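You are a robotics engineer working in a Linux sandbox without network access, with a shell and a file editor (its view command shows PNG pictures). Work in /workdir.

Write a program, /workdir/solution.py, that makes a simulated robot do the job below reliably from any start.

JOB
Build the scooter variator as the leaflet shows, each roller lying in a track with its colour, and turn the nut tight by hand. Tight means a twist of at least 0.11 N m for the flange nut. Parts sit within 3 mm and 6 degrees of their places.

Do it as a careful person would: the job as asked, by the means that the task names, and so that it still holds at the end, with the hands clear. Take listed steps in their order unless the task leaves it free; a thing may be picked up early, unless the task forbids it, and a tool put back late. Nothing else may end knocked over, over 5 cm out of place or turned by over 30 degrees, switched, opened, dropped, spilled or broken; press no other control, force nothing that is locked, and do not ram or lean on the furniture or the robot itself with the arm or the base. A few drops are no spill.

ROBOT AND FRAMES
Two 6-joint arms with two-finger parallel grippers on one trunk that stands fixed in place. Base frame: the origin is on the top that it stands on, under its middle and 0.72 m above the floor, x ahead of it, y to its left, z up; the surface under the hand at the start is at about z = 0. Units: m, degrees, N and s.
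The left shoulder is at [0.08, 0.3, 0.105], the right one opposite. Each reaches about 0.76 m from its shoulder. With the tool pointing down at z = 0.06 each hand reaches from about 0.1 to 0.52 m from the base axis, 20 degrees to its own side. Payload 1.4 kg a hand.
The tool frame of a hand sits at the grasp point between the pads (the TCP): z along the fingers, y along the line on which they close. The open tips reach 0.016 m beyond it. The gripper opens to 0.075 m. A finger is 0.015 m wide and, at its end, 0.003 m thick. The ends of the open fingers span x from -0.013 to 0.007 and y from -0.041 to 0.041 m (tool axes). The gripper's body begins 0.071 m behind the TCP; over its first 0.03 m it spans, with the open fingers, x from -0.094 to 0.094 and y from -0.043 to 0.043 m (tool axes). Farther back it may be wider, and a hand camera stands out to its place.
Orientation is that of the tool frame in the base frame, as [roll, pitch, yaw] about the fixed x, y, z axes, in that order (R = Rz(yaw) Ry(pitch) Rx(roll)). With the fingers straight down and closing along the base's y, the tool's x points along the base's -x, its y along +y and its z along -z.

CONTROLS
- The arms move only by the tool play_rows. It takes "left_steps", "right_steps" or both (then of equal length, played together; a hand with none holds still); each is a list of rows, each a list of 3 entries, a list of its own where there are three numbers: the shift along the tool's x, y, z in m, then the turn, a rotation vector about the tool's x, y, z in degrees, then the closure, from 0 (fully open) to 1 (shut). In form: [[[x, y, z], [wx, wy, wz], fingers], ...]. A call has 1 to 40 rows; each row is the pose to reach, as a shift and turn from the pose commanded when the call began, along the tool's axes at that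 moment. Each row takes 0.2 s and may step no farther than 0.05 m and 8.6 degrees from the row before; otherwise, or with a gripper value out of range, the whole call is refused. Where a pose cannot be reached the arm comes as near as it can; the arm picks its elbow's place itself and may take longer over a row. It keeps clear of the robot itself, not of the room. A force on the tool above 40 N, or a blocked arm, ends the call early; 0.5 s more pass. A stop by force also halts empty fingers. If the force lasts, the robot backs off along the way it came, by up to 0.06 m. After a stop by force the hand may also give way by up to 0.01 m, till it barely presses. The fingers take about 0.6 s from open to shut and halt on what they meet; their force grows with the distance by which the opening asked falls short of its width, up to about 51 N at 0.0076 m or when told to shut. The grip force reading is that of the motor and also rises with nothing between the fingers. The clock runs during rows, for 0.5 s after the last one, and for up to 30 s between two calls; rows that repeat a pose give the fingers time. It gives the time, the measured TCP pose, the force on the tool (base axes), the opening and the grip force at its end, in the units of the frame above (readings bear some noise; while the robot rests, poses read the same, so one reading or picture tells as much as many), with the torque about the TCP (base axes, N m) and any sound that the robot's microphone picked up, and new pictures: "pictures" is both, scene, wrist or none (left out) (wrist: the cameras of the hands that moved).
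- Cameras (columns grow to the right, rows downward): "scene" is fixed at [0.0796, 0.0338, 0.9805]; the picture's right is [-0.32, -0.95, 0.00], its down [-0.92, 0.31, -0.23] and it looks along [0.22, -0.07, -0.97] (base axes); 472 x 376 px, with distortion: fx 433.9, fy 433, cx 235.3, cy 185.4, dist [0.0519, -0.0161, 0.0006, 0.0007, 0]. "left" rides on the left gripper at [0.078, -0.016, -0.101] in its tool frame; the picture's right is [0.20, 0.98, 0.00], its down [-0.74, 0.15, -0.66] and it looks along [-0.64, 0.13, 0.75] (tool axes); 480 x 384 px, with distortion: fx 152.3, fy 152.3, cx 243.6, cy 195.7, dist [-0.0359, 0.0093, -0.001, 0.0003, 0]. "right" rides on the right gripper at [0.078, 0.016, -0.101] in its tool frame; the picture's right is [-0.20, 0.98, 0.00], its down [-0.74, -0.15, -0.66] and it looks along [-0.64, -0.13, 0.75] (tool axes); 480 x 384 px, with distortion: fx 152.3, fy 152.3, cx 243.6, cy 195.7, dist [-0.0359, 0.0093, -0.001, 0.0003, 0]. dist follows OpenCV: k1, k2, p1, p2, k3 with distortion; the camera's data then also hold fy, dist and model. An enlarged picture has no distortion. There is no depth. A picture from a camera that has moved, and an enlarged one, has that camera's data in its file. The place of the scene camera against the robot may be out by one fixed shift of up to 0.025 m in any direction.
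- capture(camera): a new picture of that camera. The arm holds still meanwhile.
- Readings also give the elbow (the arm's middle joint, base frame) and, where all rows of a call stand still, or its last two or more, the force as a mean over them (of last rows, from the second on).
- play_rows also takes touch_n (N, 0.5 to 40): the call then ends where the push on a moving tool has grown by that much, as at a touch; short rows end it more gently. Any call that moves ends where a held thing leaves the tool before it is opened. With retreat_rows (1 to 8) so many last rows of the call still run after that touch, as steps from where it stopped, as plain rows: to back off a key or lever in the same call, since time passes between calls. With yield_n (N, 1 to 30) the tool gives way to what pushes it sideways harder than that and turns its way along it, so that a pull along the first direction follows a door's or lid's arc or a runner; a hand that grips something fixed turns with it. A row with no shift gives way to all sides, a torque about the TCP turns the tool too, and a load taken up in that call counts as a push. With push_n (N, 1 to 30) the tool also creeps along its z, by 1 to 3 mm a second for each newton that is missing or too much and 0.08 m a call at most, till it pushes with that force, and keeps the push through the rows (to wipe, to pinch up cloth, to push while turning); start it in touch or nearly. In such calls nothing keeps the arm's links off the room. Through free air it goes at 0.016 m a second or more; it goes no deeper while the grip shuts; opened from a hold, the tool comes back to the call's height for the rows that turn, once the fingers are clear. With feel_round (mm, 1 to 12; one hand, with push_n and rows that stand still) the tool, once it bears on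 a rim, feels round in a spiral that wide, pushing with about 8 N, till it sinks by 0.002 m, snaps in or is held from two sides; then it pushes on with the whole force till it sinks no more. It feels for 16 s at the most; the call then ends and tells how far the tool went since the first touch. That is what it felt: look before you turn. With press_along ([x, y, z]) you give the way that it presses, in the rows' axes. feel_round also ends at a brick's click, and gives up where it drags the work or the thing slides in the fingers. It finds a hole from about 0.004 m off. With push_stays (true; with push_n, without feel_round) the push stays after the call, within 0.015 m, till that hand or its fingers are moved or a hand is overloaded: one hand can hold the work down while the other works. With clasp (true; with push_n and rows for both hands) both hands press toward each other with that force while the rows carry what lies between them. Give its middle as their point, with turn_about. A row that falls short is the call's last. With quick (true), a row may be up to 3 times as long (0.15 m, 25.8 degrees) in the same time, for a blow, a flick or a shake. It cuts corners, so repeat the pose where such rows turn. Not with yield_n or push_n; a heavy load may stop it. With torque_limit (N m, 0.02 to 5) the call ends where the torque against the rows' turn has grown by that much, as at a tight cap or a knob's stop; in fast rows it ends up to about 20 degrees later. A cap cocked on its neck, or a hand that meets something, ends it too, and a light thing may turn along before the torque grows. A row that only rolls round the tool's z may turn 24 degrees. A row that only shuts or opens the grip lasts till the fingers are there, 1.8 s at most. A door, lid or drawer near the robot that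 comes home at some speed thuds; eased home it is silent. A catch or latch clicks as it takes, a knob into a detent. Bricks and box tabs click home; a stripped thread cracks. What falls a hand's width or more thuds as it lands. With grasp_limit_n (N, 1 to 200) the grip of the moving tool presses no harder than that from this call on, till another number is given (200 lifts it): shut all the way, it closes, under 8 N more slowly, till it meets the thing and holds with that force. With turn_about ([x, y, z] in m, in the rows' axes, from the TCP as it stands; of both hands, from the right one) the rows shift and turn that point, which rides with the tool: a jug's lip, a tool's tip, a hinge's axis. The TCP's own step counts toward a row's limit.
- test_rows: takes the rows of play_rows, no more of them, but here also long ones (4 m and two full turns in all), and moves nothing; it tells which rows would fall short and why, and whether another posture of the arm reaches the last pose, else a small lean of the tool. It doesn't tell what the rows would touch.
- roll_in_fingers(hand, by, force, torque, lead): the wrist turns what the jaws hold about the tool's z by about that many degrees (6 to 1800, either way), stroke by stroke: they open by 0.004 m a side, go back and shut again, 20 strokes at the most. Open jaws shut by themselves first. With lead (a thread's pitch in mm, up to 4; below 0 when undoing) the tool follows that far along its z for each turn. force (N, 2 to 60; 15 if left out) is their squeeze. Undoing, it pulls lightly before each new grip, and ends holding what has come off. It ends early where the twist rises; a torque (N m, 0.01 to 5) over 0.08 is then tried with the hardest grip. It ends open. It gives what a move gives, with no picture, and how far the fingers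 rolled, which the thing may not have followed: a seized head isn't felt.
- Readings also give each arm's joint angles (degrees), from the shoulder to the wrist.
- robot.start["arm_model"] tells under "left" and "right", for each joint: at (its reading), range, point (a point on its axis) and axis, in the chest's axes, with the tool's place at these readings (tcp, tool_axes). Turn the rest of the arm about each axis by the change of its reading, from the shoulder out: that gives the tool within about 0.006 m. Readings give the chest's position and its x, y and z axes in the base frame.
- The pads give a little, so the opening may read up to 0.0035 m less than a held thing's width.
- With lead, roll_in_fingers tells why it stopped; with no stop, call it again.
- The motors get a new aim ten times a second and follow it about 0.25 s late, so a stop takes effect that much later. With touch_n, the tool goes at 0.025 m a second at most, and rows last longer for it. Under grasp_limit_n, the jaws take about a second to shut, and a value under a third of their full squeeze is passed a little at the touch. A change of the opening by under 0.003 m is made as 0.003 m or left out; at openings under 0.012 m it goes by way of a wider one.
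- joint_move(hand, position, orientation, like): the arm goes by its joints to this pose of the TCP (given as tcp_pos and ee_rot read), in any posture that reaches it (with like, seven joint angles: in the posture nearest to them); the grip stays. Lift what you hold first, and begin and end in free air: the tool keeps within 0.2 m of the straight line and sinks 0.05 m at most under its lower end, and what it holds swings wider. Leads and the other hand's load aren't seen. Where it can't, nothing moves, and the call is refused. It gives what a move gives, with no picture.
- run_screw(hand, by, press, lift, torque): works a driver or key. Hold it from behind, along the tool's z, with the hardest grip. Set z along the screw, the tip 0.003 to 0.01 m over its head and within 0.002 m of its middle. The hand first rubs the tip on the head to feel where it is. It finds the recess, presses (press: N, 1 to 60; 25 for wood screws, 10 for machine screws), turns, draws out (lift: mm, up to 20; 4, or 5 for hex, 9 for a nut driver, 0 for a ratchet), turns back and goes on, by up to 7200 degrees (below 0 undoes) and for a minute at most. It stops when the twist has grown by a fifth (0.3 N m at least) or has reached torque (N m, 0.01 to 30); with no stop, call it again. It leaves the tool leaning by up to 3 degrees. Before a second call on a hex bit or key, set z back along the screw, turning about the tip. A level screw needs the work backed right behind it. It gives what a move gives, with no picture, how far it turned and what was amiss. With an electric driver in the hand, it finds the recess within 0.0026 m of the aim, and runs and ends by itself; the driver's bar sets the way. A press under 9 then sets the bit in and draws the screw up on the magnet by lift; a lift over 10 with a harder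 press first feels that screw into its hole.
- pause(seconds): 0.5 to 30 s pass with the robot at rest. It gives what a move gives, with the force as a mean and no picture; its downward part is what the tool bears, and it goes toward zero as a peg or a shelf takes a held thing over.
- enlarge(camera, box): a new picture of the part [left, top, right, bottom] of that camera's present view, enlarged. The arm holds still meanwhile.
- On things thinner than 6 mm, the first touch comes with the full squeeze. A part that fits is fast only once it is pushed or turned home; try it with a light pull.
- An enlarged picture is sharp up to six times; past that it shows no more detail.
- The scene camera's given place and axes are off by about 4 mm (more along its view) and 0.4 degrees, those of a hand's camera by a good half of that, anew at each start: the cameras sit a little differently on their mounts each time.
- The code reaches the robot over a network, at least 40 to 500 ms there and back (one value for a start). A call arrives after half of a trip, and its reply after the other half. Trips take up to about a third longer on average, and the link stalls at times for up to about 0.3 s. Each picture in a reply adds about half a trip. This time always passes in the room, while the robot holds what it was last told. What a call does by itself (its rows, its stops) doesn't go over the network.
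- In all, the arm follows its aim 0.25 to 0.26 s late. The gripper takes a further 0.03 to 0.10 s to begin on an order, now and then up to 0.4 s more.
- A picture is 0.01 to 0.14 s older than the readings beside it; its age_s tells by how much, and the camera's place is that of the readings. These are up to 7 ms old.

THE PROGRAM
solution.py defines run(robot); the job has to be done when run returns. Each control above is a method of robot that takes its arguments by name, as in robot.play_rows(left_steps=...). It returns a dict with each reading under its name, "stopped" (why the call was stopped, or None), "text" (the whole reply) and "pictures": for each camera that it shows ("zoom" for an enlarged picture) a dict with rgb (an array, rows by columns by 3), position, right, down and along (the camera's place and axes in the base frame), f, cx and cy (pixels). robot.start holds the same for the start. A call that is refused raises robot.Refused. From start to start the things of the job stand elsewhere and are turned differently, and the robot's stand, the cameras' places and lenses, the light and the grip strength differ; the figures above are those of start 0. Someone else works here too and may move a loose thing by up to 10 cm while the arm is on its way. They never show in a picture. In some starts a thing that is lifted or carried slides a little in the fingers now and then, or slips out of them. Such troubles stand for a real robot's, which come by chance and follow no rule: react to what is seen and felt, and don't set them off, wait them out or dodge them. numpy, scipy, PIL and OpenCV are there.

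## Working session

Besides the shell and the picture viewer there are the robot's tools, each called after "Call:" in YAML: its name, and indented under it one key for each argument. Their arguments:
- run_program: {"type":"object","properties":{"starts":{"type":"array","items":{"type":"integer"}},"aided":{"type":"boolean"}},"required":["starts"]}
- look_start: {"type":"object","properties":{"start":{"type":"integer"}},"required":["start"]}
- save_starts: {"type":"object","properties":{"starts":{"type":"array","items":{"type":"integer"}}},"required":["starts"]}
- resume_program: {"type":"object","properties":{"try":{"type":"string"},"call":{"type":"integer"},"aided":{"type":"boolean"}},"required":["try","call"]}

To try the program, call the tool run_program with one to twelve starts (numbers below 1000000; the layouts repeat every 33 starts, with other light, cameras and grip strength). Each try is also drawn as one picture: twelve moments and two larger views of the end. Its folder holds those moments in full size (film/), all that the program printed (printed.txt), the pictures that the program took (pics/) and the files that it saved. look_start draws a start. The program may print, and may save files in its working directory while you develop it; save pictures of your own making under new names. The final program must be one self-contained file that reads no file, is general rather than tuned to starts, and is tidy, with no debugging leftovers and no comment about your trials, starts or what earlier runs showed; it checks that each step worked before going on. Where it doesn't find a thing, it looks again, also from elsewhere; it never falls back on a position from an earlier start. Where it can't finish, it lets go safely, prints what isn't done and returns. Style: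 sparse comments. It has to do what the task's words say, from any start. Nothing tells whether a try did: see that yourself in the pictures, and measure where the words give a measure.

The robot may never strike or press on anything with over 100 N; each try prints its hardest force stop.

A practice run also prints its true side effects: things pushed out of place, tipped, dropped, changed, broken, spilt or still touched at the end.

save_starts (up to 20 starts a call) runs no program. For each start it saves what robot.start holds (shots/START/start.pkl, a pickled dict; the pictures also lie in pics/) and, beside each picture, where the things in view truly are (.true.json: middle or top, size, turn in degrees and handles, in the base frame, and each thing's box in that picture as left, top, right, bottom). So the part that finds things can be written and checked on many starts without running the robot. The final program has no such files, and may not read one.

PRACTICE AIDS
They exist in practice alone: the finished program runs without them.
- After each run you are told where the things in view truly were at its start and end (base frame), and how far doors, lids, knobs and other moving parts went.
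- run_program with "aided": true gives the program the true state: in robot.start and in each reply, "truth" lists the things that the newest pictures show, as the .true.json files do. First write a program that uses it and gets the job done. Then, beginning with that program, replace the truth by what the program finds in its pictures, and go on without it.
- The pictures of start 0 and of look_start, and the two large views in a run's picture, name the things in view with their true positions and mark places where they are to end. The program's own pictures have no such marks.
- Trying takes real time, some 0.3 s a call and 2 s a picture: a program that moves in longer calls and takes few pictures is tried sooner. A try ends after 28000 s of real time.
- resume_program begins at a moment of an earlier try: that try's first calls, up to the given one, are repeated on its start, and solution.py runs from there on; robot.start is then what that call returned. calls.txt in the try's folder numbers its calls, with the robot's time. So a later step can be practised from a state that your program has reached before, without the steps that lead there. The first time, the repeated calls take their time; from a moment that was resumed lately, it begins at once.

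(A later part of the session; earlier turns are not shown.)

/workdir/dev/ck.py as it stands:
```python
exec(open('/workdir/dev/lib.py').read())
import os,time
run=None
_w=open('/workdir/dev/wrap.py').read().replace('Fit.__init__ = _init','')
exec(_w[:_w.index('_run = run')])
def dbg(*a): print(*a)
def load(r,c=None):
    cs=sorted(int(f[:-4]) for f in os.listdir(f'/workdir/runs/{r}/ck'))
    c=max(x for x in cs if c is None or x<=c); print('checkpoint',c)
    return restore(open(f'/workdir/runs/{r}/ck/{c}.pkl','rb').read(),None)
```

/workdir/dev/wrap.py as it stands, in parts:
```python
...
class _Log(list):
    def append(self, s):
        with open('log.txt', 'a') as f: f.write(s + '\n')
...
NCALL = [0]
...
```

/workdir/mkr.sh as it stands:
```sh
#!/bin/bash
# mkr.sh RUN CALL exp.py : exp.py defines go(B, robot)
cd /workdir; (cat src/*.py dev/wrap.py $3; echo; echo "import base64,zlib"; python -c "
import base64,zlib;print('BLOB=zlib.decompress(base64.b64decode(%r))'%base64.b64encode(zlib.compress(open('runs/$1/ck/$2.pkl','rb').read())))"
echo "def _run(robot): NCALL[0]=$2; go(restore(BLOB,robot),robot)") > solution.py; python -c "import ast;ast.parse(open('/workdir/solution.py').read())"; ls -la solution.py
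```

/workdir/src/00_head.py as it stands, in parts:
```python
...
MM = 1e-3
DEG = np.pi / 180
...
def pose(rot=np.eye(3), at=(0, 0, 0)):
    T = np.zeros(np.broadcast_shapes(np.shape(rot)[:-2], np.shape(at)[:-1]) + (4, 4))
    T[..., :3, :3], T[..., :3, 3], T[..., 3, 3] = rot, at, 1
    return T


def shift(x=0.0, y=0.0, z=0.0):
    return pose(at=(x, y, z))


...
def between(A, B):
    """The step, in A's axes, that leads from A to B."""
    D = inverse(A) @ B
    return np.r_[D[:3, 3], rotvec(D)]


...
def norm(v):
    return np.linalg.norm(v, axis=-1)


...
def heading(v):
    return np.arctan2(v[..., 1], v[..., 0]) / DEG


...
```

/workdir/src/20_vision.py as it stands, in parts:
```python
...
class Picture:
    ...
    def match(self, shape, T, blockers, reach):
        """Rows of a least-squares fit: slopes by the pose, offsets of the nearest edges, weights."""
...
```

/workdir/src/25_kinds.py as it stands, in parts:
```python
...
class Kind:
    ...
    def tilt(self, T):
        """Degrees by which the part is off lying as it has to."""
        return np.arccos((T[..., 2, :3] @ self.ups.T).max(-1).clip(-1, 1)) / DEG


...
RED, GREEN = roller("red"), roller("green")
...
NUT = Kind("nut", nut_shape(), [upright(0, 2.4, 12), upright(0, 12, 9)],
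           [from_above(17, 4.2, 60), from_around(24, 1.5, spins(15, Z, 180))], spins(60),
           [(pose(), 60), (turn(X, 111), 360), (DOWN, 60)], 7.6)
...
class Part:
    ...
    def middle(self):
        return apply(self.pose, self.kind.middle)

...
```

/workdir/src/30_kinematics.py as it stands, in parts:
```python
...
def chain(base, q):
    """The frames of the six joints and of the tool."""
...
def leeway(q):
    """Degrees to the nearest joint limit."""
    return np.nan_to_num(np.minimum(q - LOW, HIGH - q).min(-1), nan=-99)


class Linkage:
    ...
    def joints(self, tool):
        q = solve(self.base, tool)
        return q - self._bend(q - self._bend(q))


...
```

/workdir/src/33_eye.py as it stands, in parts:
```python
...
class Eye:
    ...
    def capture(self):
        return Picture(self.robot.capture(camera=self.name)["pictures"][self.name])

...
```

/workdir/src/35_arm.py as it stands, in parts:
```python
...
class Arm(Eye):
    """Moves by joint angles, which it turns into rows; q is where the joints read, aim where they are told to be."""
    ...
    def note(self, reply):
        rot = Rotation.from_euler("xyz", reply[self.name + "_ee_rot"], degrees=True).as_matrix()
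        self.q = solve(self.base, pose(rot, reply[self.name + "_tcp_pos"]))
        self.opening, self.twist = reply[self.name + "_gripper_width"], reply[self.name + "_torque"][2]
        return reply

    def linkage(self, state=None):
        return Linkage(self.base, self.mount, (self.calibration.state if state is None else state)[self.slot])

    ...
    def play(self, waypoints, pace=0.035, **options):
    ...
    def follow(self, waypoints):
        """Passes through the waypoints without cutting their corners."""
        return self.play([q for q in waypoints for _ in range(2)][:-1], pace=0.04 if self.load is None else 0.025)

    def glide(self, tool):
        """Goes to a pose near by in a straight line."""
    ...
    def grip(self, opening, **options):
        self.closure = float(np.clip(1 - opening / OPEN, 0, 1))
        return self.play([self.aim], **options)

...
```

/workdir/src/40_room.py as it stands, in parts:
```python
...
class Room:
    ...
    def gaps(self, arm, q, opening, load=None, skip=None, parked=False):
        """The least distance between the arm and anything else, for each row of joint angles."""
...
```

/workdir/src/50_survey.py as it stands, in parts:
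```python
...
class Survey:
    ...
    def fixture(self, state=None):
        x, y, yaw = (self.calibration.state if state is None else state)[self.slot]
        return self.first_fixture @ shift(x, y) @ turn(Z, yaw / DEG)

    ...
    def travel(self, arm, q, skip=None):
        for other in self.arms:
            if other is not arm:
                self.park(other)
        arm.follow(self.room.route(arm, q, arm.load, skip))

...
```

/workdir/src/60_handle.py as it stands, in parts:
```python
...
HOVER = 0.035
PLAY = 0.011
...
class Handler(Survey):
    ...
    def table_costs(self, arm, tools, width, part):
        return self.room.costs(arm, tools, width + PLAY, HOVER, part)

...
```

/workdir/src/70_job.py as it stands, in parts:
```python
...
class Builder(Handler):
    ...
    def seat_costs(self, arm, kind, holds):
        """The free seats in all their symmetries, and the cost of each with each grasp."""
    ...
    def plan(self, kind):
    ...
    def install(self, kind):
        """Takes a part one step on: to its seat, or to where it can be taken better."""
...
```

View /workdir/view/z.png

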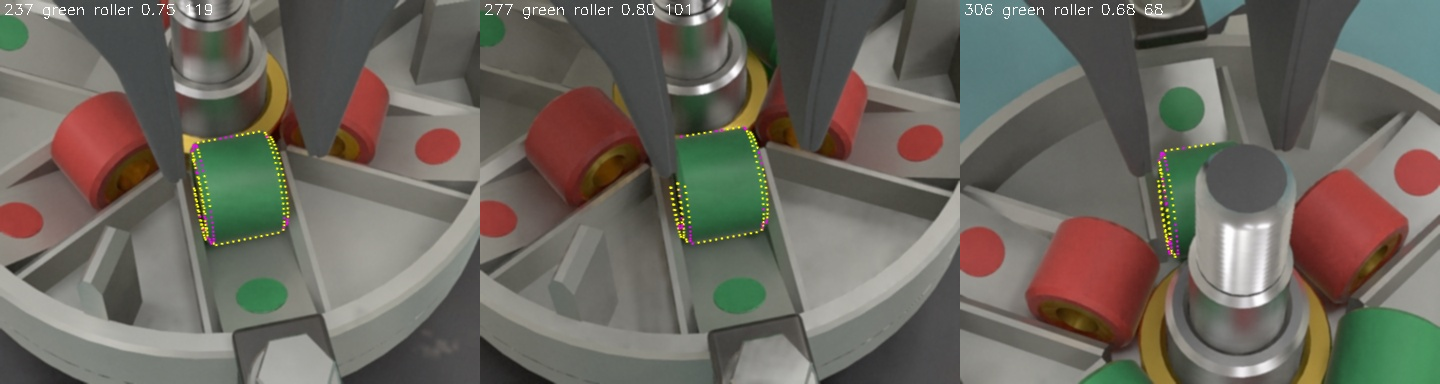

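```bash
cd /workdir; export OMP_NUM_THREADS=1; cat > exp/a1.py <<'E'
exec(open('/workdir/dev/ck.py').read())
B=load('022_start16',216)
print(B.fixture()[:3,3], heading(B.fixture()[:3,0]))
for p in B.room.loose: print(p.kind.name, p.middle()*1e3, heading(p.pose[:3,1]), p.kind.tilt(p.pose))
for s in B.room.strips: print('strip', s.__dict__.keys())
print(B.room.leaflet[:3,3], heading(B.room.leaflet[:3,0]))
part=[p for p in B.room.loose if p.kind is RED][0]
for arm in B.arms:
    g=RED.grips[0]
    print(arm.name,'table', B.table_costs(arm, part.pose@g.holds, g.width, part))
    print(arm.name,'seat', B.seat_costs(arm,RED,g.holds)[1].min(0))
    tools=part.pose@g.holds
    q=arm.linkage().joints(tools); print(leeway(q).round())
    ok=leeway(q)>0
    print(B.room.gaps(arm,q[ok],g.width+PLAY,skip=part,parked=True)*1e3)
B=load('022_start15',700)
print(B.fixture()[:3,3], heading(B.fixture()[:3,0]))
part=B.room.loose[0]; print(part.middle())
for arm in B.arms:
    g=NUT.grips[0]
    print(arm.name,'table', B.table_costs(arm, part.pose@g.holds, g.width, part).reshape(9,6))
    print(arm.name,'seat', B.seat_costs(arm,NUT,g.holds)[1].min(0).reshape(9,6))
E
python exp/a1.py; ls runs/022_start16/pics | head -5; cat runs/022_start16/pics/*.true.json 2>/dev/null | head -5
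```

```text
checkpoint 216
[ 0.29  0.1  -0.  ] 0.18650419225458606
red roller [180.85 252.84  19.15] -115.4148344605663 8.537736462515939e-07
green roller [326.6  279.98  19.15] -118.00150704004939 8.537736462515939e-07
green roller [352.54 328.71  19.15] -118.18787017894645 8.537736462515939e-07
green roller [378.5  377.12  19.15] -118.25155900415986 8.537736462515939e-07
ramp plate [ 347.49 -292.96    7.15] 157.13227209802446 8.537736462515939e-07
nut [132.09  47.07   6.  ] 116.03710765226423 8.537736462515939e-07
slide piece [300.5  -36.93   8.5 ] 36.69672194348008 8.537736462515939e-07
slide piece [179.23 -30.55   8.5 ] 8.269854908909966 8.537736462515939e-07
slide piece [422.39 125.51   8.5 ] -163.7538346230049 8.537736462515939e-07
spacer [ 166.31 -248.14    4.  ] 90.00309251844332 8.537736462515939e-07
strip dict_keys(['pose', 'back', 'sizes'])
strip dict_keys(['pose', 'back', 'sizes'])
strip dict_keys(['pose', 'back', 'sizes'])
strip dict_keys(['pose', 'back', 'sizes'])
strip dict_keys(['pose', 'back', 'sizes'])
strip dict_keys(['pose', 'back', 'sizes'])
[ 0.48 -0.    0.  ] -2.5
left table [inf inf inf inf inf inf inf inf inf inf inf inf inf inf inf inf inf inf]
left seat [2.44 2.44 2.44 2.44 2.44 2.44 2.44 2.44 2.44 2.44 2.44 2.44 2.44 2.44 2.44 2.44 2.44 2.44]
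[-59. -58. -57. -56. -55. -52. -44.  -2.   1.  11.  18.  23.  29.  31.  27.  22.  16.  11.]
[-81.58 -76.52 -72.78 -73.22 -57.64 -38.89 -21.8   -7.7  -14.48 -20.29]
right table [inf inf inf inf inf inf inf inf inf inf inf inf inf inf inf inf inf inf]
right seat [1.73 1.73 1.73 1.73 1.73 1.73 1.73 1.73 1.73 1.73 1.73 1.73 1.73 1.73 1.73 1.73 1.73 1.73]
[-99. -99. -99. -99. -99. -99. -99. -99. -99. -99. -99. -99. -99. -99. -99. -99. -99. -99.]
[]
checkpoint 697
[0.24 0.   0.  ] 0.07199513771076697
[ 0.11 -0.23  0.01]
left table [[ inf  inf  inf  inf  inf  inf]
 [ inf  inf  inf  inf  inf  inf]
 [ inf  inf  inf  inf  inf  inf]
 [ inf  inf  inf  inf  inf  inf]
 [ inf  inf  inf  inf  inf  inf]
 [ inf  inf  inf  inf  inf  inf]
 [ inf  inf  inf  inf  inf  inf]
 [ inf  inf  inf  inf  inf  inf]
 [4.76  inf  inf  inf  inf  inf]]
left seat [[2.04 2.04 2.04 2.04 2.04 2.04]
 [1.65 1.65 1.65 1.65 1.65 1.65]
 [1.29 1.29 1.29 1.29 1.29 1.29]
 [0.97 0.97 0.97 0.97 0.97 0.97]
 [0.86 0.86 0.86 0.86 0.86 0.86]
 [1.16 1.16 1.16 1.16 1.16 1.16]
 [1.44 1.44 1.44 1.44 1.44 1.44]
 [1.78 1.78 1.78 1.78 1.78 1.78]
 [2.14 2.14 2.14 2.14 2.14 2.14]]
right table [[inf inf inf inf inf inf]
 [inf inf inf inf inf inf]
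 [inf inf inf inf inf inf]
 [inf inf inf inf inf inf]
 [inf inf inf inf inf inf]
 [inf inf inf inf inf inf]
 [inf inf inf inf inf inf]
 [inf inf inf inf inf inf]
 [inf inf inf inf inf inf]]
right seat [[2.04 2.04 2.04 2.04 2.04 2.04]
 [1.65 1.65 1.65 1.65 1.65 1.65]
 [1.29 1.29 1.29 1.29 1.29 1.29]
 [0.97 0.97 0.97 0.97 0.97 0.97]
 [0.75 0.75 0.75 0.75 0.75 0.75]
 [1.03 1.03 1.03 1.03 1.03 1.03]
 [1.37 1.37 1.37 1.37 1.37 1.37]
 [1.73 1.73 1.73 1.73 1.73 1.73]
 [2.11 2.11 2.11 2.11 2.11 2.11]]
000_left.json
000_left.png
000_right.json
000_right.png
000_scene.json
```

View /workdir/runs/022_start16/film.png

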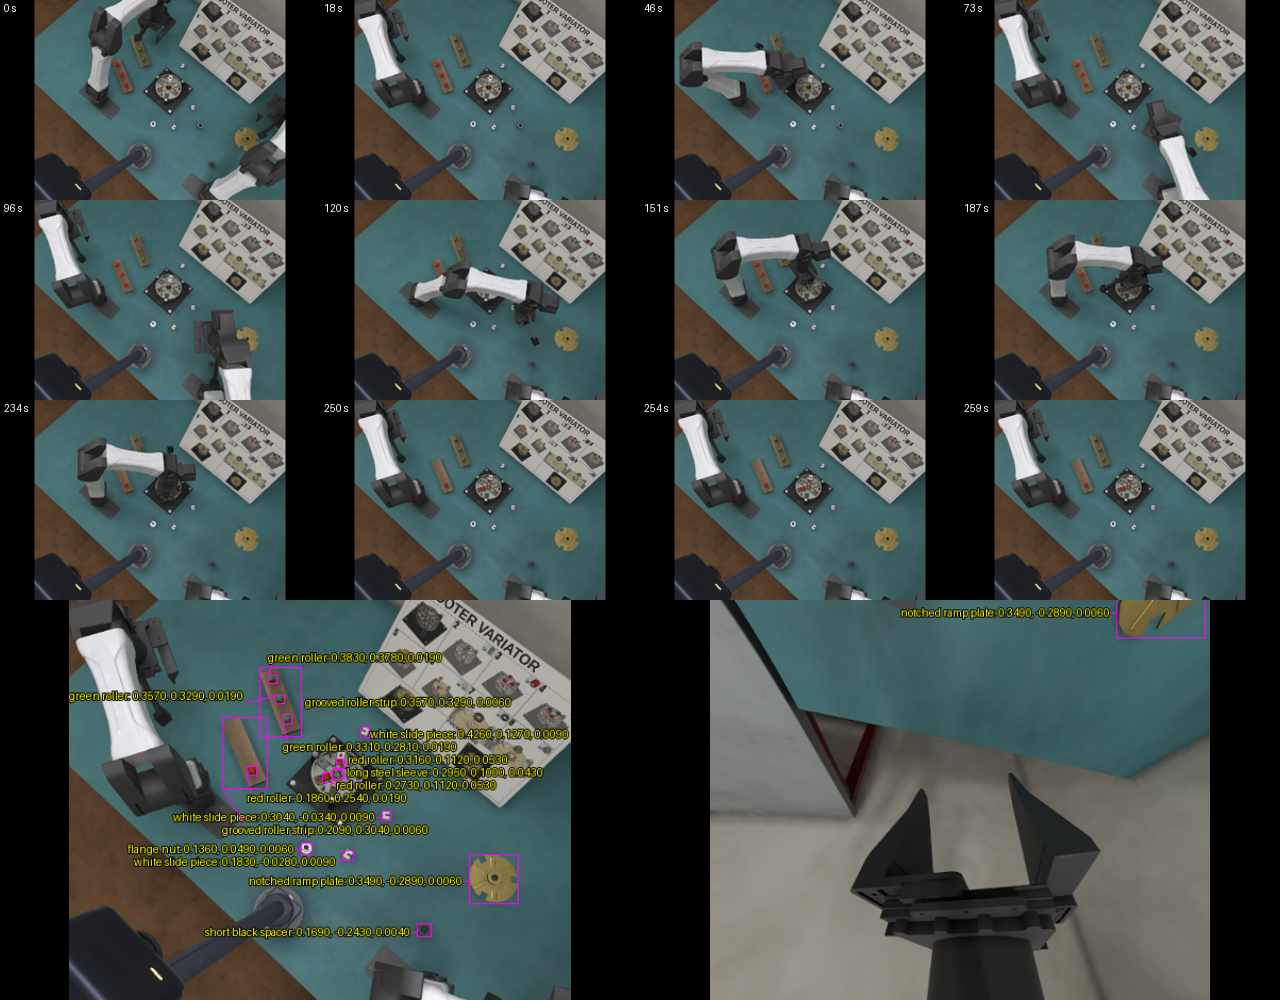

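View /workdir/runs/022_start15/film.png

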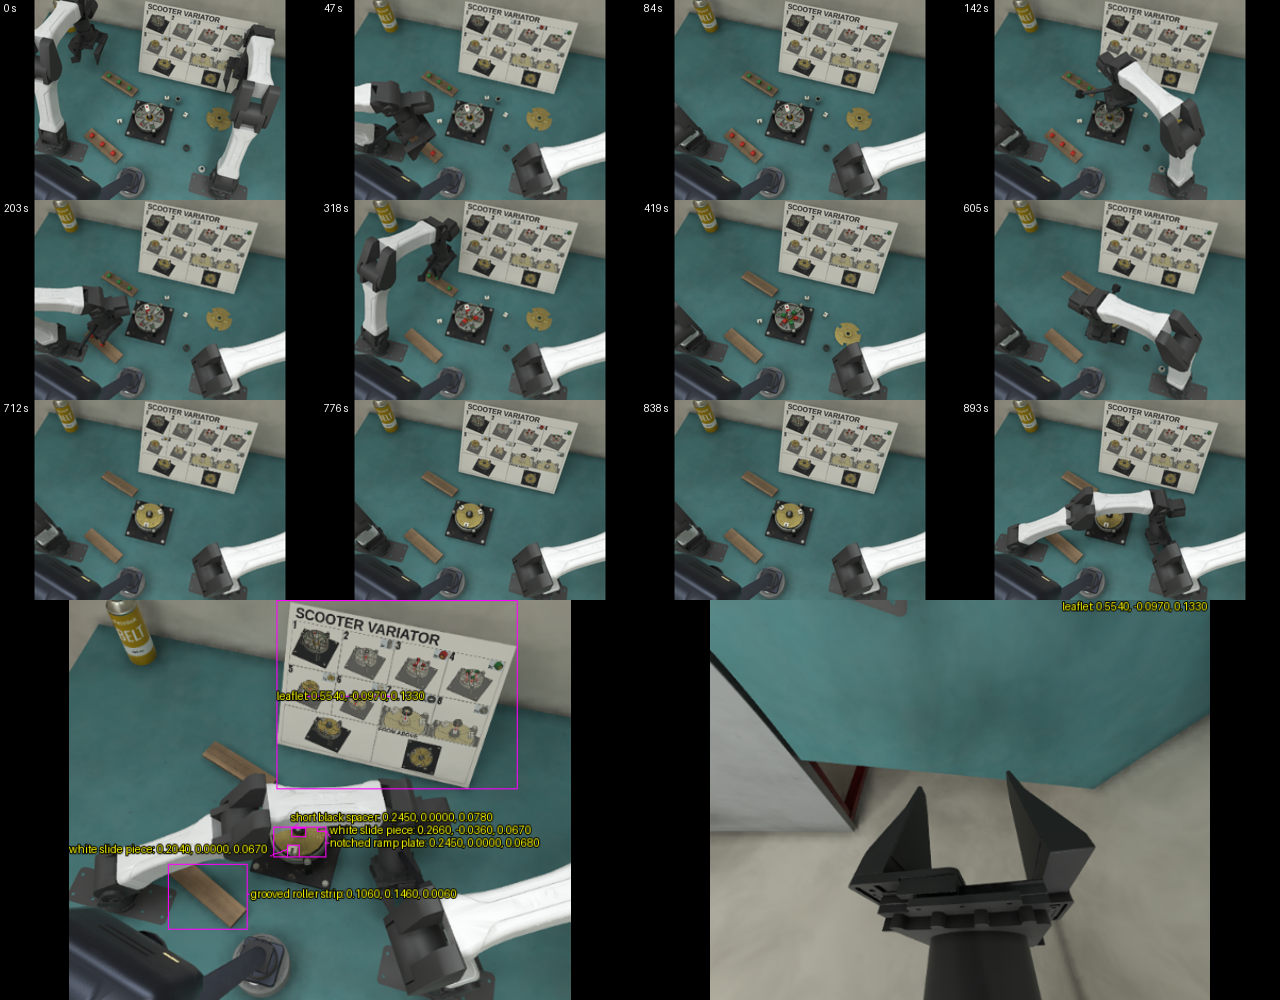

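```bash
cd /workdir; cat > exp/x_cross.py <<'E'
def go(B, robot):
    L, R = B.arms
    way = B.plan(NUT)
    arm = way.arm
    arm.grip(way.width + PLAY)
    tool = way.part.pose @ way.hold
    B.travel(arm, arm.linkage().joints(shift(z=HOVER + 0.01) @ tool))
    print('q', arm.q.round(1), 'aim', arm.aim.round(1))
    def test(tools):
        here = chain(arm.base, arm.aim)[-1]
        rows = []
        for T in tools:
            s = between(here, chain(arm.base, arm.linkage().joints(T))[-1]); rows.append([s[:3].tolist(), (s[3:] / DEG).tolist(), arm.closure])
        return robot.test_rows(**{arm.name + '_steps': rows})['text']
    for park in [None, (-90, 20, 15, 50), (-130, 20, 15, 50), (-40, 30, 0, 50), (-60, 0, 15, 70)]:
        if park: R.follow([np.r_[park, 0, 0]])
        print('PARK', park, R.q.round())
        print(test([shift(z=h * MM) @ tool for h in (45, 40, 35, 30, 25, 20, 15, 10, 5, 0)]))
        print('gaps', (B.room.gaps(arm, arm.linkage().joints(np.array([shift(z=h * MM) @ tool for h in (45, 40, 35, 30, 25, 20, 15, 10, 5, 0)])), arm.opening, skip=way.part) * 1e3).round(1))
    robot.capture(camera='scene'); robot.capture(camera='left')
E
./mkr.sh 022_start15 697 exp/x_cross.py
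```

```text
-rw-r--r-- 1 agent agent 128539 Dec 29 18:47 solution.py
```

Call:
resume_program:
  try: "022_start15"
  call: 697

```text
start 15: the program ran to its end; ended at 730 s after 13 calls; force stops 0; side effects: none; picture: runs/023_start15/film.png
truly, at the start (base frame, m): long steel sleeve middle [0.356, -0.087, 0.019], turned -125.0 degrees; red roller middle [0.13, 0.196, 0.019], turned 155.0 degrees; red roller middle [0.107, 0.146, 0.019], turned 155.0 degrees; red roller middle [0.084, 0.096, 0.019], turned 155.0 degrees; green roller middle [0.401, 0.226, 0.019], turned 160.0 degrees; green roller middle [0.382, 0.174, 0.019], turned 160.0 degrees; green roller middle [0.363, 0.122, 0.019], turned 160.0 degrees; notched ramp plate middle [0.328, -0.263, 0.006], turned -94.0 degrees; white slide piece middle [0.214, 0.116, 0.009], turned -156.0 degrees; white slide piece middle [0.306, -0.13, 0.009], turned 72.0 degrees; white slide piece middle [0.362, -0.04, 0.009], turned 15.0 degrees; short black spacer middle [0.177, -0.162, 0.004], turned -146.0 degrees; flange nut middle [0.114, -0.233, 0.006], turned -127.0 degrees; grooved roller strip middle [0.382, 0.174, 0.006], turned -110.0 degrees; leaflet middle [0.554, -0.097, 0.133], turned -91.0 degrees; belt spray can middle [0.625, 0.5, 0.095], turned -65.0 degrees
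truly, at the end (base frame, m): notched ramp plate middle [0.245, 0.0, 0.068], turned 30.0 degrees; white slide piece middle [0.266, -0.036, 0.067], turned -60.0 degrees; white slide piece middle [0.204, 0.0, 0.067], turned 180.0 degrees; short black spacer middle [0.245, 0.0, 0.078], turned -11.0 degrees; flange nut middle [0.114, -0.233, 0.006], turned -127.0 degrees; grooved roller strip middle [0.106, 0.146, 0.006], turned -115.0 degrees; leaflet middle [0.554, -0.097, 0.133], turned -91.0 degrees
q [-67.8  63.1 -60.5  84.4  39.5 -91.1] aim [-68.8  63.5 -54.8  77.9  40.3 -92.4]
PARK None [-60. -25.  15.  80.  -0.  -0.]
every row is in reach
gaps [4.8 4.5 4.3 4.2 4.1 4.1 4.1 4.1 4.2 3.5]
PARK (-90, 20, 15, 50) [-90.  19.  15.  50.  -1.  -0.]
every row is in reach
gaps [19.6 19.6 19.6 19.6 19.6 19.5 15.  10.8  7.3  3.5]
PARK (-130, 20, 15, 50) [-129.   19.   14.   50.   -6.    2.]
every row is in reach
gaps [19.6 19.6 19.6 19.6 19.6 19.5 15.  10.8  7.3  3.5]
PARK (-40, 30, 0, 50) [-40.  30.   1.  50.   1.  -0.]
every row is in reach
gaps [19.6 18.9 17.7 16.5 15.3 14.2 13.2 10.8  7.3  3.5]
PARK (-60, 0, 15, 70) [-60.   0.  15.  70.  -0.  -0.]
every row is in reach
gaps [11.8 11.8 11.7 11.7 11.6 11.6 11.6 10.8  7.3  3.5]
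```

View /workdir/runs/023_start15/film.png

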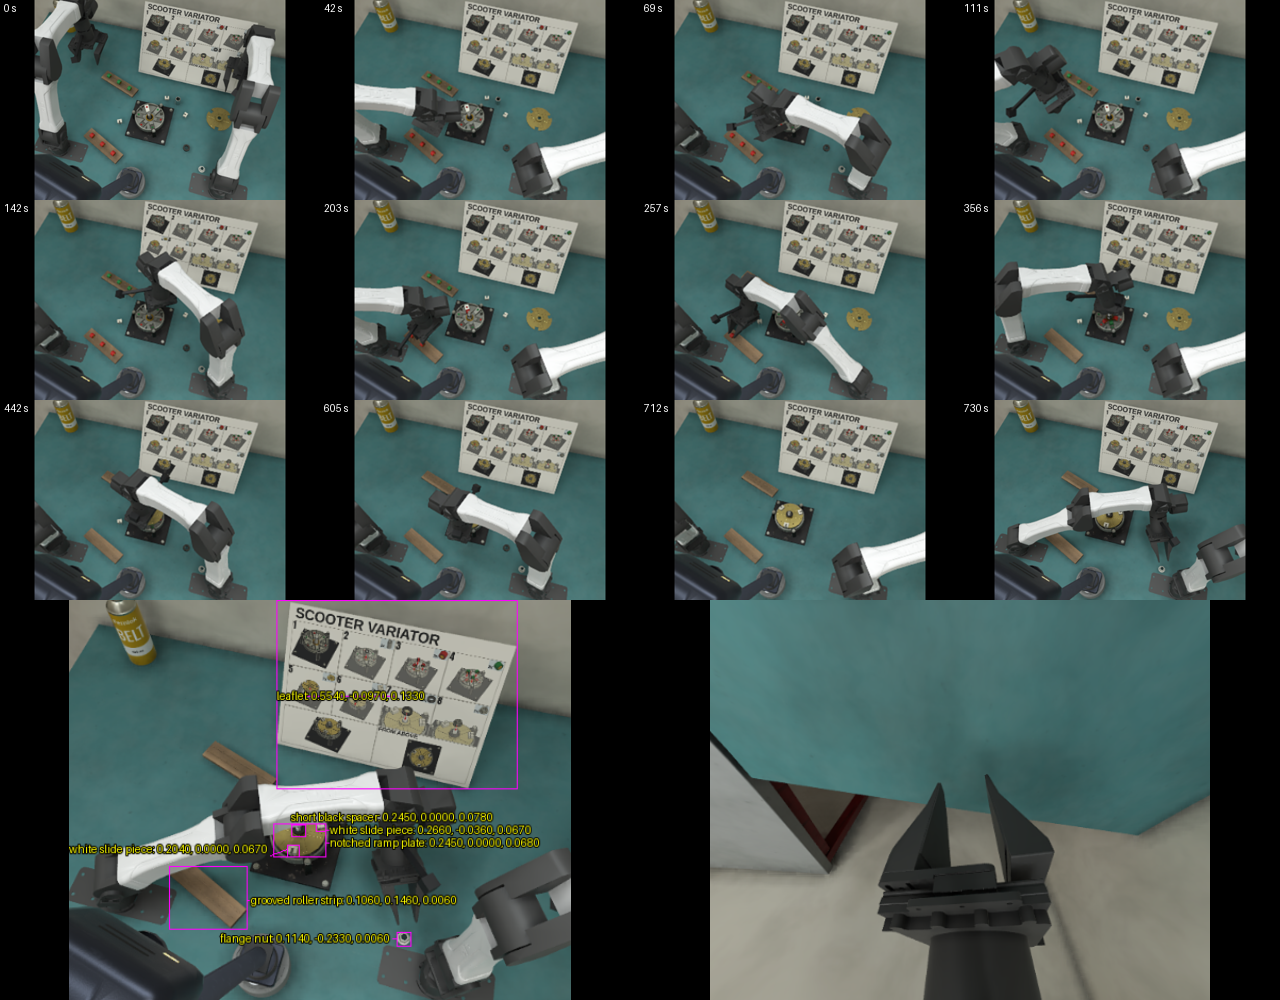

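```bash
cd /workdir; ls runs/023_start15 runs/023_start15/pics runs/023_start15/film; cat runs/023_start15/log.txt | head; cat runs/023_start15/calls.txt | tail -15
```

```text
runs/023_start15:
calls.txt
film
film.png
log.txt
pics
printed.txt
solution.py

runs/023_start15/film:
00_0s.png
01_42s.png
02_69s.png
03_111s.png
04_142s.png
05_203s.png
06_257s.png
07_356s.png
08_442s.png
09_605s.png
10_712s.png
11_730s.png

runs/023_start15/pics:
747_scene.json
747_scene.png
759_scene.json
759_scene.png
760_left.json
760_left.png
plan nut 6.9 left lean 40.0 tilt 0.0
696 711.6 s play_rows
697 711.6 s capture
698 712.8 s play_rows
699 719.8 s play_rows
700 719.8 s test_rows
701 722.0 s play_rows
702 722.0 s test_rows
703 723.8 s play_rows
704 723.9 s test_rows
705 727.6 s play_rows
706 727.7 s test_rows
707 729.5 s play_rows
708 729.5 s test_rows
709 729.6 s capture
710 729.6 s capture
```

```bash
cd /workdir; cat > exp/x_cross.py <<'E'
def go(B, robot):
    L, R = B.arms
    way = B.plan(NUT)
    arm = way.arm
    arm.grip(way.width + PLAY)
    tool = way.part.pose @ way.hold
    def show(tag):
        r = robot.pause(seconds=0.5); arm.note(r)
        print(tag, 'q', arm.q.round(1), 'aim-q', (arm.aim - arm.q).round(1), 'J', r['left_joint angles'], 'F', r['left_wrist_force'], 'dpos', (chain(arm.base, arm.aim)[-1] - chain(arm.base, arm.q)[-1])[:3, 3] * 1e3)
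    B.travel(arm, arm.linkage().joints(shift(z=0.12) @ tool))
    show('120')
    for h in 100, 80, 60, 45:
        arm.glide(shift(z=h * MM) @ tool); show(h)
    R.follow([np.r_[-130, 20, 15, 50, 0, 0]]); show('right away')
    for h in 35, 25:
        arm.glide(shift(z=h * MM) @ tool); show(h)
    r = arm.play([arm.aim] * 3); print(r['text'])
    R.follow([R.rest]); show('right back')
E
./mkr.sh 022_start15 697 exp/x_cross.py
```

```text
-rw-r--r-- 1 agent agent 128231 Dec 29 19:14 solution.py
```

Call:
resume_program:
  try: "022_start15"
  call: 697

```text
start 15: the program ran to its end; ended at 716 s after 3 calls; force stops 0; side effects: none; picture: runs/024_start15/film.png
truly, at the start (base frame, m): long steel sleeve middle [0.356, -0.087, 0.019], turned -125.0 degrees; red roller middle [0.13, 0.196, 0.019], turned 155.0 degrees; red roller middle [0.107, 0.146, 0.019], turned 155.0 degrees; red roller middle [0.084, 0.096, 0.019], turned 155.0 degrees; green roller middle [0.401, 0.226, 0.019], turned 160.0 degrees; green roller middle [0.382, 0.174, 0.019], turned 160.0 degrees; green roller middle [0.363, 0.122, 0.019], turned 160.0 degrees; notched ramp plate middle [0.328, -0.263, 0.006], turned -94.0 degrees; white slide piece middle [0.214, 0.116, 0.009], turned -156.0 degrees; white slide piece middle [0.306, -0.13, 0.009], turned 72.0 degrees; white slide piece middle [0.362, -0.04, 0.009], turned 15.0 degrees; short black spacer middle [0.177, -0.162, 0.004], turned -146.0 degrees; flange nut middle [0.114, -0.233, 0.006], turned -127.0 degrees; grooved roller strip middle [0.382, 0.174, 0.006], turned -110.0 degrees; leaflet middle [0.554, -0.097, 0.133], turned -91.0 degrees; belt spray can middle [0.625, 0.5, 0.095], turned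 -65.0 degrees
truly, at the end (base frame, m): notched ramp plate middle [0.245, 0.0, 0.068], turned 30.0 degrees; white slide piece middle [0.266, 0.036, 0.067], turned 60.0 degrees; white slide piece middle [0.266, -0.036, 0.067], turned -60.0 degrees; white slide piece middle [0.204, 0.0, 0.067], turned 180.0 degrees; short black spacer middle [0.245, 0.0, 0.078], turned -11.0 degrees; grooved roller strip middle [0.106, 0.146, 0.006], turned -115.0 degrees; grooved roller strip middle [0.382, 0.174, 0.006], turned -110.0 degrees
FAILED ValueError('cannot convert float NaN to integer')
```

```bash
cd /workdir; sed -i 's/shift(z=0.12) @ tool/shift(z=0.05) @ tool/; s/for h in 100, 80, 60, 45:/for h in 45, 40:/; s/for h in 35, 25:/for h in 35, 25, 18:/' exp/x_cross.py; ./mkr.sh 022_start15 697 exp/x_cross.py
```

```text
-rw-r--r-- 1 agent agent 128226 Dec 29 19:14 solution.py
```

Call:
resume_program:
  try: "022_start15"
  call: 697

```text
start 15: the program ran to its end; ended at 739 s after 18 calls; force stops 0; side effects: none; picture: runs/025_start15/film.png
truly, at the start (base frame, m): long steel sleeve middle [0.356, -0.087, 0.019], turned -125.0 degrees; red roller middle [0.13, 0.196, 0.019], turned 155.0 degrees; red roller middle [0.107, 0.146, 0.019], turned 155.0 degrees; red roller middle [0.084, 0.096, 0.019], turned 155.0 degrees; green roller middle [0.401, 0.226, 0.019], turned 160.0 degrees; green roller middle [0.382, 0.174, 0.019], turned 160.0 degrees; green roller middle [0.363, 0.122, 0.019], turned 160.0 degrees; notched ramp plate middle [0.328, -0.263, 0.006], turned -94.0 degrees; white slide piece middle [0.214, 0.116, 0.009], turned -156.0 degrees; white slide piece middle [0.306, -0.13, 0.009], turned 72.0 degrees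; white slide piece middle [0.362, -0.04, 0.009], turned 15.0 degrees; short black spacer middle [0.177, -0.162, 0.004], turned -146.0 degrees; flange nut middle [0.114, -0.233, 0.006], turned -127.0 degrees; grooved roller strip middle [0.382, 0.174, 0.006], turned -110.0 degrees; leaflet middle [0.554, -0.097, 0.133], turned -91.0 degrees; belt spray can middle [0.625, 0.5, 0.095], turned -65.0 degrees
truly, at the end (base frame, m): notched ramp plate middle [0.245, 0.0, 0.068], turned 30.0 degrees; white slide piece middle [0.266, -0.036, 0.067], turned -60.0 degrees; white slide piece middle [0.204, 0.0, 0.067], turned 180.0 degrees; short black spacer middle [0.245, 0.0, 0.078], turned -11.0 degrees; grooved roller strip middle [0.106, 0.146, 0.006], turned -115.0 degrees; leaflet middle [0.554, -0.097, 0.133], turned -91.0 degrees
120 q [-67.8  64.6 -64.6  87.   39.9 -91. ] aim-q [-1.  -0.8  8.2 -7.7  0.4 -1.3] J [67.8, 64.4, 0.0, 25.8, 86.8, 50.1, 91.0] F [0.4, 0.0, -0.3] dpos [ -7.4   -6.75 -27.67]
45 q [-67.8  64.2 -61.9  85.3  39.9 -91.1] aim-q [-1.  -0.7  7.1 -7.3  0.4 -1.3] J [67.8, 64.4, 0.0, 27.8, 85.5, 50.1, 91.0] F [0.4, -1.1, 0.0] dpos [ -7.83  -7.18 -24.16]
40 q [-67.8  64.1 -60.3  83.9  39.9 -91. ] aim-q [-1.  -0.7  6.9 -7.3  0.4 -1.4] J [67.8, 64.0, 0.0, 29.8, 83.8, 50.1, 91.0] F [0.0, -1.9, 0.3] dpos [ -7.86  -6.8  -23.35]
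right away q [-67.8  64.1 -60.3  83.9  39.9 -91. ] aim-q [-1.  -0.7  7.  -7.3  0.4 -1.4] J [67.7, 64.0, 0.0, 29.8, 83.8, 50.1, 91.0] F [1.1, -0.6, 0.1] dpos [ -7.86  -6.8  -23.45]
35 q [-67.8  63.2 -57.7  81.9  39.9 -91. ] aim-q [-1.   0.   5.7 -6.5  0.4 -1.3] J [67.8, 63.3, 0.0, 32.2, 81.9, 50.1, 91.0] F [1.4, -1.7, -0.6] dpos [ -7.79  -6.62 -24.14]
25 q [-67.8  62.6 -54.1  78.9  39.9 -91.1] aim-q [-1.   0.7  4.4 -5.8  0.4 -1.3] J [67.8, 62.7, 0.0, 35.8, 79.1, 50.1, 91.0] F [0.2, -2.0, -0.8] dpos [ -7.66  -6.66 -23.74]
18 q [-67.8  62.2 -52.3  77.4  39.9 -91.1] aim-q [-1.1  1.2  4.  -5.8  0.4 -1.3] J [67.8, 62.2, 0.0, 37.7, 77.5, 50.1, 91.0] F [0.9, -2.3, -0.1] dpos [ -8.21  -6.92 -26.33]
clock: 735.1
left_tcp_pos: [0.1247, -0.2289, 0.0722]
left_ee_rot: [-177.4, -39.9, -158.6]
left_wrist_force: [1.0, -2.4, -0.2]
left_mean force: [0.65, -1.65, 0.42]
left_torque: [0.01, -0.03, 0.03]
left_gripper_width: 0.0281
left_finger_force: 0.1
left_joint angles: [67.8, 62.2, 0.0, 37.7, 77.5, 50.1, 91.0]
left_elbow: [0.1558, 0.065, 0.2281]
right_tcp_pos: [-0.1416, -0.5502, 0.0244]
right_ee_rot: [179.0, 5.6, 50.3]
right_wrist_force: [2.9, 0.0, 3.6]
right_mean force: [2.65, 0.33, 3.28]
right_torque: [0.09, 0.04, 0.05]
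right_gripper_width: 0.0385
right_finger_force: 0.0
right_joint angles: [-129.4, 18.8, 0.0, 105.2, 50.4, 89.1, 0.3]
right_elbow: [-0.007, -0.381, 0.355]
left joints allow a turn about the tool's z of: [10.0, -20.0]
chest position: [0.0001, 0.0001, 0.105]
chest axes: [[1.0, 0.0, 0.0], [0.0, 1.0, -0.0001], [0.0, 0.0001, 1.0]]
right back q [-67.8  62.3 -52.8  77.7  39.9 -91. ] aim-q [-1.1  1.   4.5 -6.1  0.4 -1.4] J [67.8, 62.2, 0.0, 37.5, 77.5, 50.1, 91.0] F [-0.8, 1.4, 0.2] dpos [ -8.41  -6.52 -27.23]
```

```bash
cd /workdir; export OMP_NUM_THREADS=1; cat > exp/a2.py <<'E'
exec(open('/workdir/dev/ck.py').read())
import sys,io,contextlib
for r in sys.argv[1:]:
    cs=sorted(int(f[:-4]) for f in os.listdir(f'/workdir/runs/{r}/ck'))
    print(r)
    for c in cs:
        with contextlib.redirect_stdout(io.StringIO()): B=load(r,c)
        out=[]
        for a in B.arms:
            d=(chain(a.base,a.q)[-1]-chain(a.base,a.aim)[-1])[:3,3]*1e3
            out.append(d)
        if len(sys.argv)==2 or max(norm(d) for d in out)>9: print(c, *[f'{d.round(1)} q{a.q.round()}' for d,a in zip(out,B.arms)])
E
python exp/a2.py 022_start15 | cut -c1-170; python exp/a2.py $(cd runs; ls -d 022_*) | cut -c1-170
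```

```text
022_start15
91 [ 0.7 -1.1  0.6] q[-45. -25.  15.  80.  -0.  -0.] [0.2 0.6 0.7] q[-60. -25.  15.  80.   0.   0.]
108 [ 1.7 -1.1  1.1] q[ 59. -25.  15.  80.  -0.  -0.] [-0.5 -0.8 -4.5] q[29. 20.  2. 67. -1. 85.]
139 [ 1.7 -1.1  1.1] q[ 59. -25.  15.  80.  -0.  -0.] [-0.9 -1.  -3.3] q[ 52.  13.   6.  69.  -1. 108.]
156 [-1.   2.3 -1.9] q[-76.  -8.  35.  62.   0. -52.] [ 0.4  2.  -0.7] q[-60. -25.  15.  80.   0.   0.]
180 [-0.7  0.  -2.5] q[-62.  17.   2.  69.  -1.  87.] [ 0.4  2.  -0.7] q[-60. -25.  15.  80.   0.   0.]
196 [0.4 1.5 0.5] q[-65. -17.  41.  65.  -0. -41.] [ 0.4  2.  -0.7] q[-60. -25.  15.  80.   0.   0.]
228 [-0.3  0.8 -1.9] q[-58.  21.  -3.  70.  -0. -28.] [ 0.4  2.  -0.7] q[-60. -25.  15.  80.   0.   0.]
247 [ 0.7 -0.2 -0.5] q[ 60. -25.  15.  80.   0.   0.] [-0.9 -0.9 -3.7] q[ 68.  51. -35.  71. -32.  89.]
279 [ 0.7 -0.2 -0.5] q[ 60. -25.  15.  80.   0.   0.] [ 0.4 -0.8 -3.3] q[ 61.  21.  -2.  69.  -1. -34.]
299 [-1.2  0.3 -3.2] q[-22.  26.  -4.  67.  -1.  -2.] [ 0.1 -0.  -0.7] q[-60. -25.  15.  80.   0.   0.]
316 [-0.4  0.7 -2.3] q[-56.  18.   2.  69.  -0. -87.] [ 0.1 -0.  -0.7] q[-60. -25.  15.  80.   0.   0.]
334 [-1.4  0.3 -2.8] q[-14.  27.  -5.  68.  -1.   6.] [ 0.1 -0.  -0.7] q[-60. -25.  15.  80.   0.   0.]
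363 [ 0.8  1.9 -2.5] q[-58.  12.   8.  60.   4.  31.] [ 0.1 -0.  -0.7] q[-60. -25.  15.  80.   0.   0.]
380 [-2.   0.6 -3.7] q[-30.  27.  -6.  68.  -1. -10.] [ 0.1 -0.  -0.7] q[-60. -25.  15.  80.   0.   0.]
397 [-0.6  1.  -4. ] q[-55.  31. -18.  74.  -0. -25.] [ 0.1 -0.  -0.7] q[-60. -25.  15.  80.   0.   0.]
406 [0.2 1.  0.4] q[ 60. -25.  15.  80.   0.   0.] [-1.3 -2.  -0.2] q[-61. -25.  15.  80.  -0.  -1.]
421 [0.2 1.  0.4] q[ 60. -25.  15.  80.   0.   0.] [-0.4 -0.9 -3.4] q[ 24.  -4.  35.  58.  -1. -21.]
473 [0.2 1.  0.4] q[ 60. -25.  15.  80.   0.   0.] [-0.1  0.2 -3. ] q[  66.   15.    1.   72.   -0. -103.]
489 [0.2 1.  0.4] q[ 60. -25.  15.  80.   0.   0.] [-0.8 -1.3 -2.7] q[ 40.  15.  13.  61.  -1. -37.]
523 [0.2 1.  0.4] q[ 60. -25.  15.  80.   0.   0.] [ 0.3 -0.7 -2.8] q[ 45.   9.  10.  68.  -2. 100.]
540 [-1.   0.6 -0.8] q[-42.  -2.  31.  60.  -0. -66.] [0.5 0.1 0.1] q[-60. -25.  15.  80.   0.   0.]
570 [-0.3  0.9 -3. ] q[-59.  15.   2.  69.   1.  61.] [0.5 0.1 0.1] q[-60. -25.  15.  80.   0.   0.]
588 [2.1 0.9 0.1] q[ 60. -25.  15.  80.   0.   0.] [-1.5 -0.2 -3.4] q[ 39.  39. -22.  72.  -1.  19.]
629 [2.1 0.9 0.1] q[ 60. -25.  15.  80.   0.   0.] [-0.2  0.1 -2.8] q[  73.    8.   11.   68.    1. -112.]
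644 [2.1 0.9 0.1] q[ 60. -25.  15.  80.   0.   0.] [ 0.4 -0.5 -1.5] q[47. -8. 39. 58. -1. 12.]
686 [2.1 0.9 0.1] q[ 60. -25.  15.  80.   0.   0.] [-0.5 -0.3 -2. ] q[  66.   14.   -1.   74.   -0. -103.]
697 [ 9.1  7.4 23.6] q[ 59. -21.   7.  84.   1.  -1.] [ 0.5 -1.1  0.5] q[-60. -25.  15.  80.  -0.  -0.]
707 [ 8.3  7.1 23.7] q[ 59. -21.   7.  84.   0.  -1.] [ 0.1 -0.3  0.2] q[-60. -25.  15.  80.  -0.  -0.]
717 [ 7.7  6.6 24.2] q[ 60. -21.   7.  84.   1.  -1.] [-0.  -0.3  0.1] q[-60. -25.  15.  80.  -0.  -0.]
727 [10.1  5.5 24.3] q[ 59. -21.   7.  84.   0.  -1.] [-0.  -0.3  0.1] q[-60. -25.  15.  80.  -0.  -0.]
737 [ 6.8  5.5 24.2] q[ 60. -21.   7.  84.   1.  -1.] [-0.  -0.3  0.1] q[-60. -25.  15.  80.  -0.  -0.]
747 [ 6.6  8.5 25.4] q[ 60. -21.   6.  84.   1.   0.] [ 0.1 -0.2  0.3] q[-60. -25.  15.  80.  -0.  -0.]
756 [ 8.8  5.6 24.7] q[ 59. -21.   7.  84.   1.  -1.] [ 0.1 -0.2  0.3] q[-60. -25.  15.  80.  -0.  -0.]
765 [ 6.9  8.1 26.5] q[ 60. -21.   6.  85.   1.  -0.] [ 0.1 -0.2  0.3] q[-60. -25.  15.  80.  -0.  -0.]
774 [ 5.5  6.9 24.2] q[ 60. -21.   7.  84.   1.  -0.] [ 0.1 -0.2  0.3] q[-60. -25.  15.  80.  -0.  -0.]
022_start10
022_start12
022_start14
397 [ -5.    5.5 -12.8] q[-55.  45. -28.  42.  -6. -10.] [ 0.6  0.5 -0.3] q[-60. -25.  15.  80.   0.   0.]
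022_start15
697 [ 9.1  7.4 23.6] q[ 59. -21.   7.  84.   1.  -1.] [ 0.5 -1.1  0.5] q[-60. -25.  15.  80.  -0.  -0.]
707 [ 8.3  7.1 23.7] q[ 59. -21.   7.  84.   0.  -1.] [ 0.1 -0.3  0.2] q[-60. -25.  15.  80.  -0.  -0.]
717 [ 7.7  6.6 24.2] q[ 60. -21.   7.  84.   1.  -1.] [-0.  -0.3  0.1] q[-60. -25.  15.  80.  -0.  -0.]
727 [10.1  5.5 24.3] q[ 59. -21.   7.  84.   0.  -1.] [-0.  -0.3  0.1] q[-60. -25.  15.  80.  -0.  -0.]
737 [ 6.8  5.5 24.2] q[ 60. -21.   7.  84.   1.  -1.] [-0.  -0.3  0.1] q[-60. -25.  15.  80.  -0.  -0.]
747 [ 6.6  8.5 25.4] q[ 60. -21.   6.  84.   1.   0.] [ 0.1 -0.2  0.3] q[-60. -25.  15.  80.  -0.  -0.]
756 [ 8.8  5.6 24.7] q[ 59. -21.   7.  84.   1.  -1.] [ 0.1 -0.2  0.3] q[-60. -25.  15.  80.  -0.  -0.]
765 [ 6.9  8.1 26.5] q[ 60. -21.   6.  85.   1.  -0.] [ 0.1 -0.2  0.3] q[-60. -25.  15.  80.  -0.  -0.]
774 [ 5.5  6.9 24.2] q[ 60. -21.   7.  84.   1.  -0.] [ 0.1 -0.2  0.3] q[-60. -25.  15.  80.  -0.  -0.]
022_start16
022_start17
022_start18
022_start7
```

```bash
cd /workdir; cat > exp/x_cross.py <<'E'
def go(B, robot):
    import re
    play = Arm.note
    def note(self, reply):
        play(self, reply)
        odd = [l for l in reply['text'].split('\n') if not re.match(r'(clock|left_|right_|chest|left joints|right joints)', l)]
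        print(NCALL[0], self.name, 'q', self.q.round(), 'F', reply[self.name + '_wrist_force'], reply['stopped'], odd, [k for k in reply if not re.match(r'(clock|left_|right_|chest|left joints|right joints|text|pictures|stopped)', k)])
        return reply
    Arm.note = note
    play2 = Arm.play
    def p(self, w, *a, **k):
        r = play2(self, w, *a, **k)
        print('    aim', self.aim.round(), (chain(self.base, self.q)[-1] - chain(self.base, self.aim)[-1])[:3, 3] * 1e3)
        return r
    Arm.play = p
    try: B.install(NUT)
    except Setback as s: print(s)
E
./mkr.sh 022_start15 686 exp/x_cross.py
```

```text
-rw-r--r-- 1 agent agent 128382 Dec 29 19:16 solution.py
```

Call:
resume_program:
  try: "022_start15"
  call: 686

```text
start 15: the program ran to its end; ended at 702 s after 7 calls; force stops 0; side effects: none; picture: runs/026_start15/film.png
truly, at the start (base frame, m): long steel sleeve middle [0.356, -0.087, 0.019], turned -125.0 degrees; red roller middle [0.13, 0.196, 0.019], turned 155.0 degrees; red roller middle [0.107, 0.146, 0.019], turned 155.0 degrees; red roller middle [0.084, 0.096, 0.019], turned 155.0 degrees; green roller middle [0.401, 0.226, 0.019], turned 160.0 degrees; green roller middle [0.382, 0.174, 0.019], turned 160.0 degrees; green roller middle [0.363, 0.122, 0.019], turned 160.0 degrees; notched ramp plate middle [0.328, -0.263, 0.006], turned -94.0 degrees; white slide piece middle [0.214, 0.116, 0.009], turned -156.0 degrees; white slide piece middle [0.306, -0.13, 0.009], turned 72.0 degrees; white slide piece middle [0.362, -0.04, 0.009], turned 15.0 degrees; short black spacer middle [0.177, -0.162, 0.004], turned -146.0 degrees; flange nut middle [0.114, -0.233, 0.006], turned -127.0 degrees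; grooved roller strip middle [0.382, 0.174, 0.006], turned -110.0 degrees; leaflet middle [0.554, -0.097, 0.133], turned -91.0 degrees; belt spray can middle [0.625, 0.5, 0.095], turned -65.0 degrees
truly, at the end (base frame, m): green roller middle [0.245, 0.024, 0.053], turned -90.0 degrees; green roller middle [0.224, -0.013, 0.053], turned 30.0 degrees; green roller middle [0.266, -0.012, 0.053], turned -30.0 degrees; notched ramp plate middle [0.245, 0.0, 0.068], turned 30.0 degrees; white slide piece middle [0.204, 0.0, 0.067], turned 180.0 degrees; short black spacer middle [0.245, 0.0, 0.078], turned -11.0 degrees; flange nut middle [0.114, -0.233, 0.006], turned -127.0 degrees; grooved roller strip middle [0.106, 0.146, 0.006], turned -115.0 degrees; leaflet middle [0.554, -0.097, 0.133], turned -91.0 degrees
687 left q [ 60. -25.  15.  80.   0.  -0.] F [-0.4, -0.2, -0.6] None [] []
    aim [ 60. -25.  15.  80.   0.   0.] [ 1.35  0.63 -0.53]
688 right q [-60. -25.  15.  80.  -0.  -1.] F [1.5, -0.1, 0.2] None [] []
    aim [-60. -25.  15.  80.   0.   0.] [ 0.35 -1.33  0.77]
689 left q [-68.  62. -51.  75.  40. -91.] F [-0.1, 1.3, -0.4] None ["left hand out of reach, approached as far as the arm can: row 32 (row 32: the arm would meet the robot's body; short by 0.006 m and 1.0 degrees)"] ['left hand out of reach, approached as far as the arm can']
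    aim [-68.  63. -51.  76.  40. -91.] [6.98 0.88 2.94]
691 left q [-68.  62. -51.  75.  40. -91.] F [0.5, -0.7, 0.3] None ["left hand out of reach, approached as far as the arm can: row 1 (row 1: the arm would meet the robot's body; short by 0.008 m and 0.0 degrees)"] ['left hand out of reach, approached as far as the arm can']
    aim [-69.  63. -46.  70.  40. -93.] [ 9.9   5.1  27.41]
693 left q [-68.  62. -50.  75.  40. -91.] F [-4.7, 8.1, -0.5] None [] []
    aim [-69.  64. -47.  70.  40. -92.] [ 9.11  6.13 26.03]
something holds the left hand up
```

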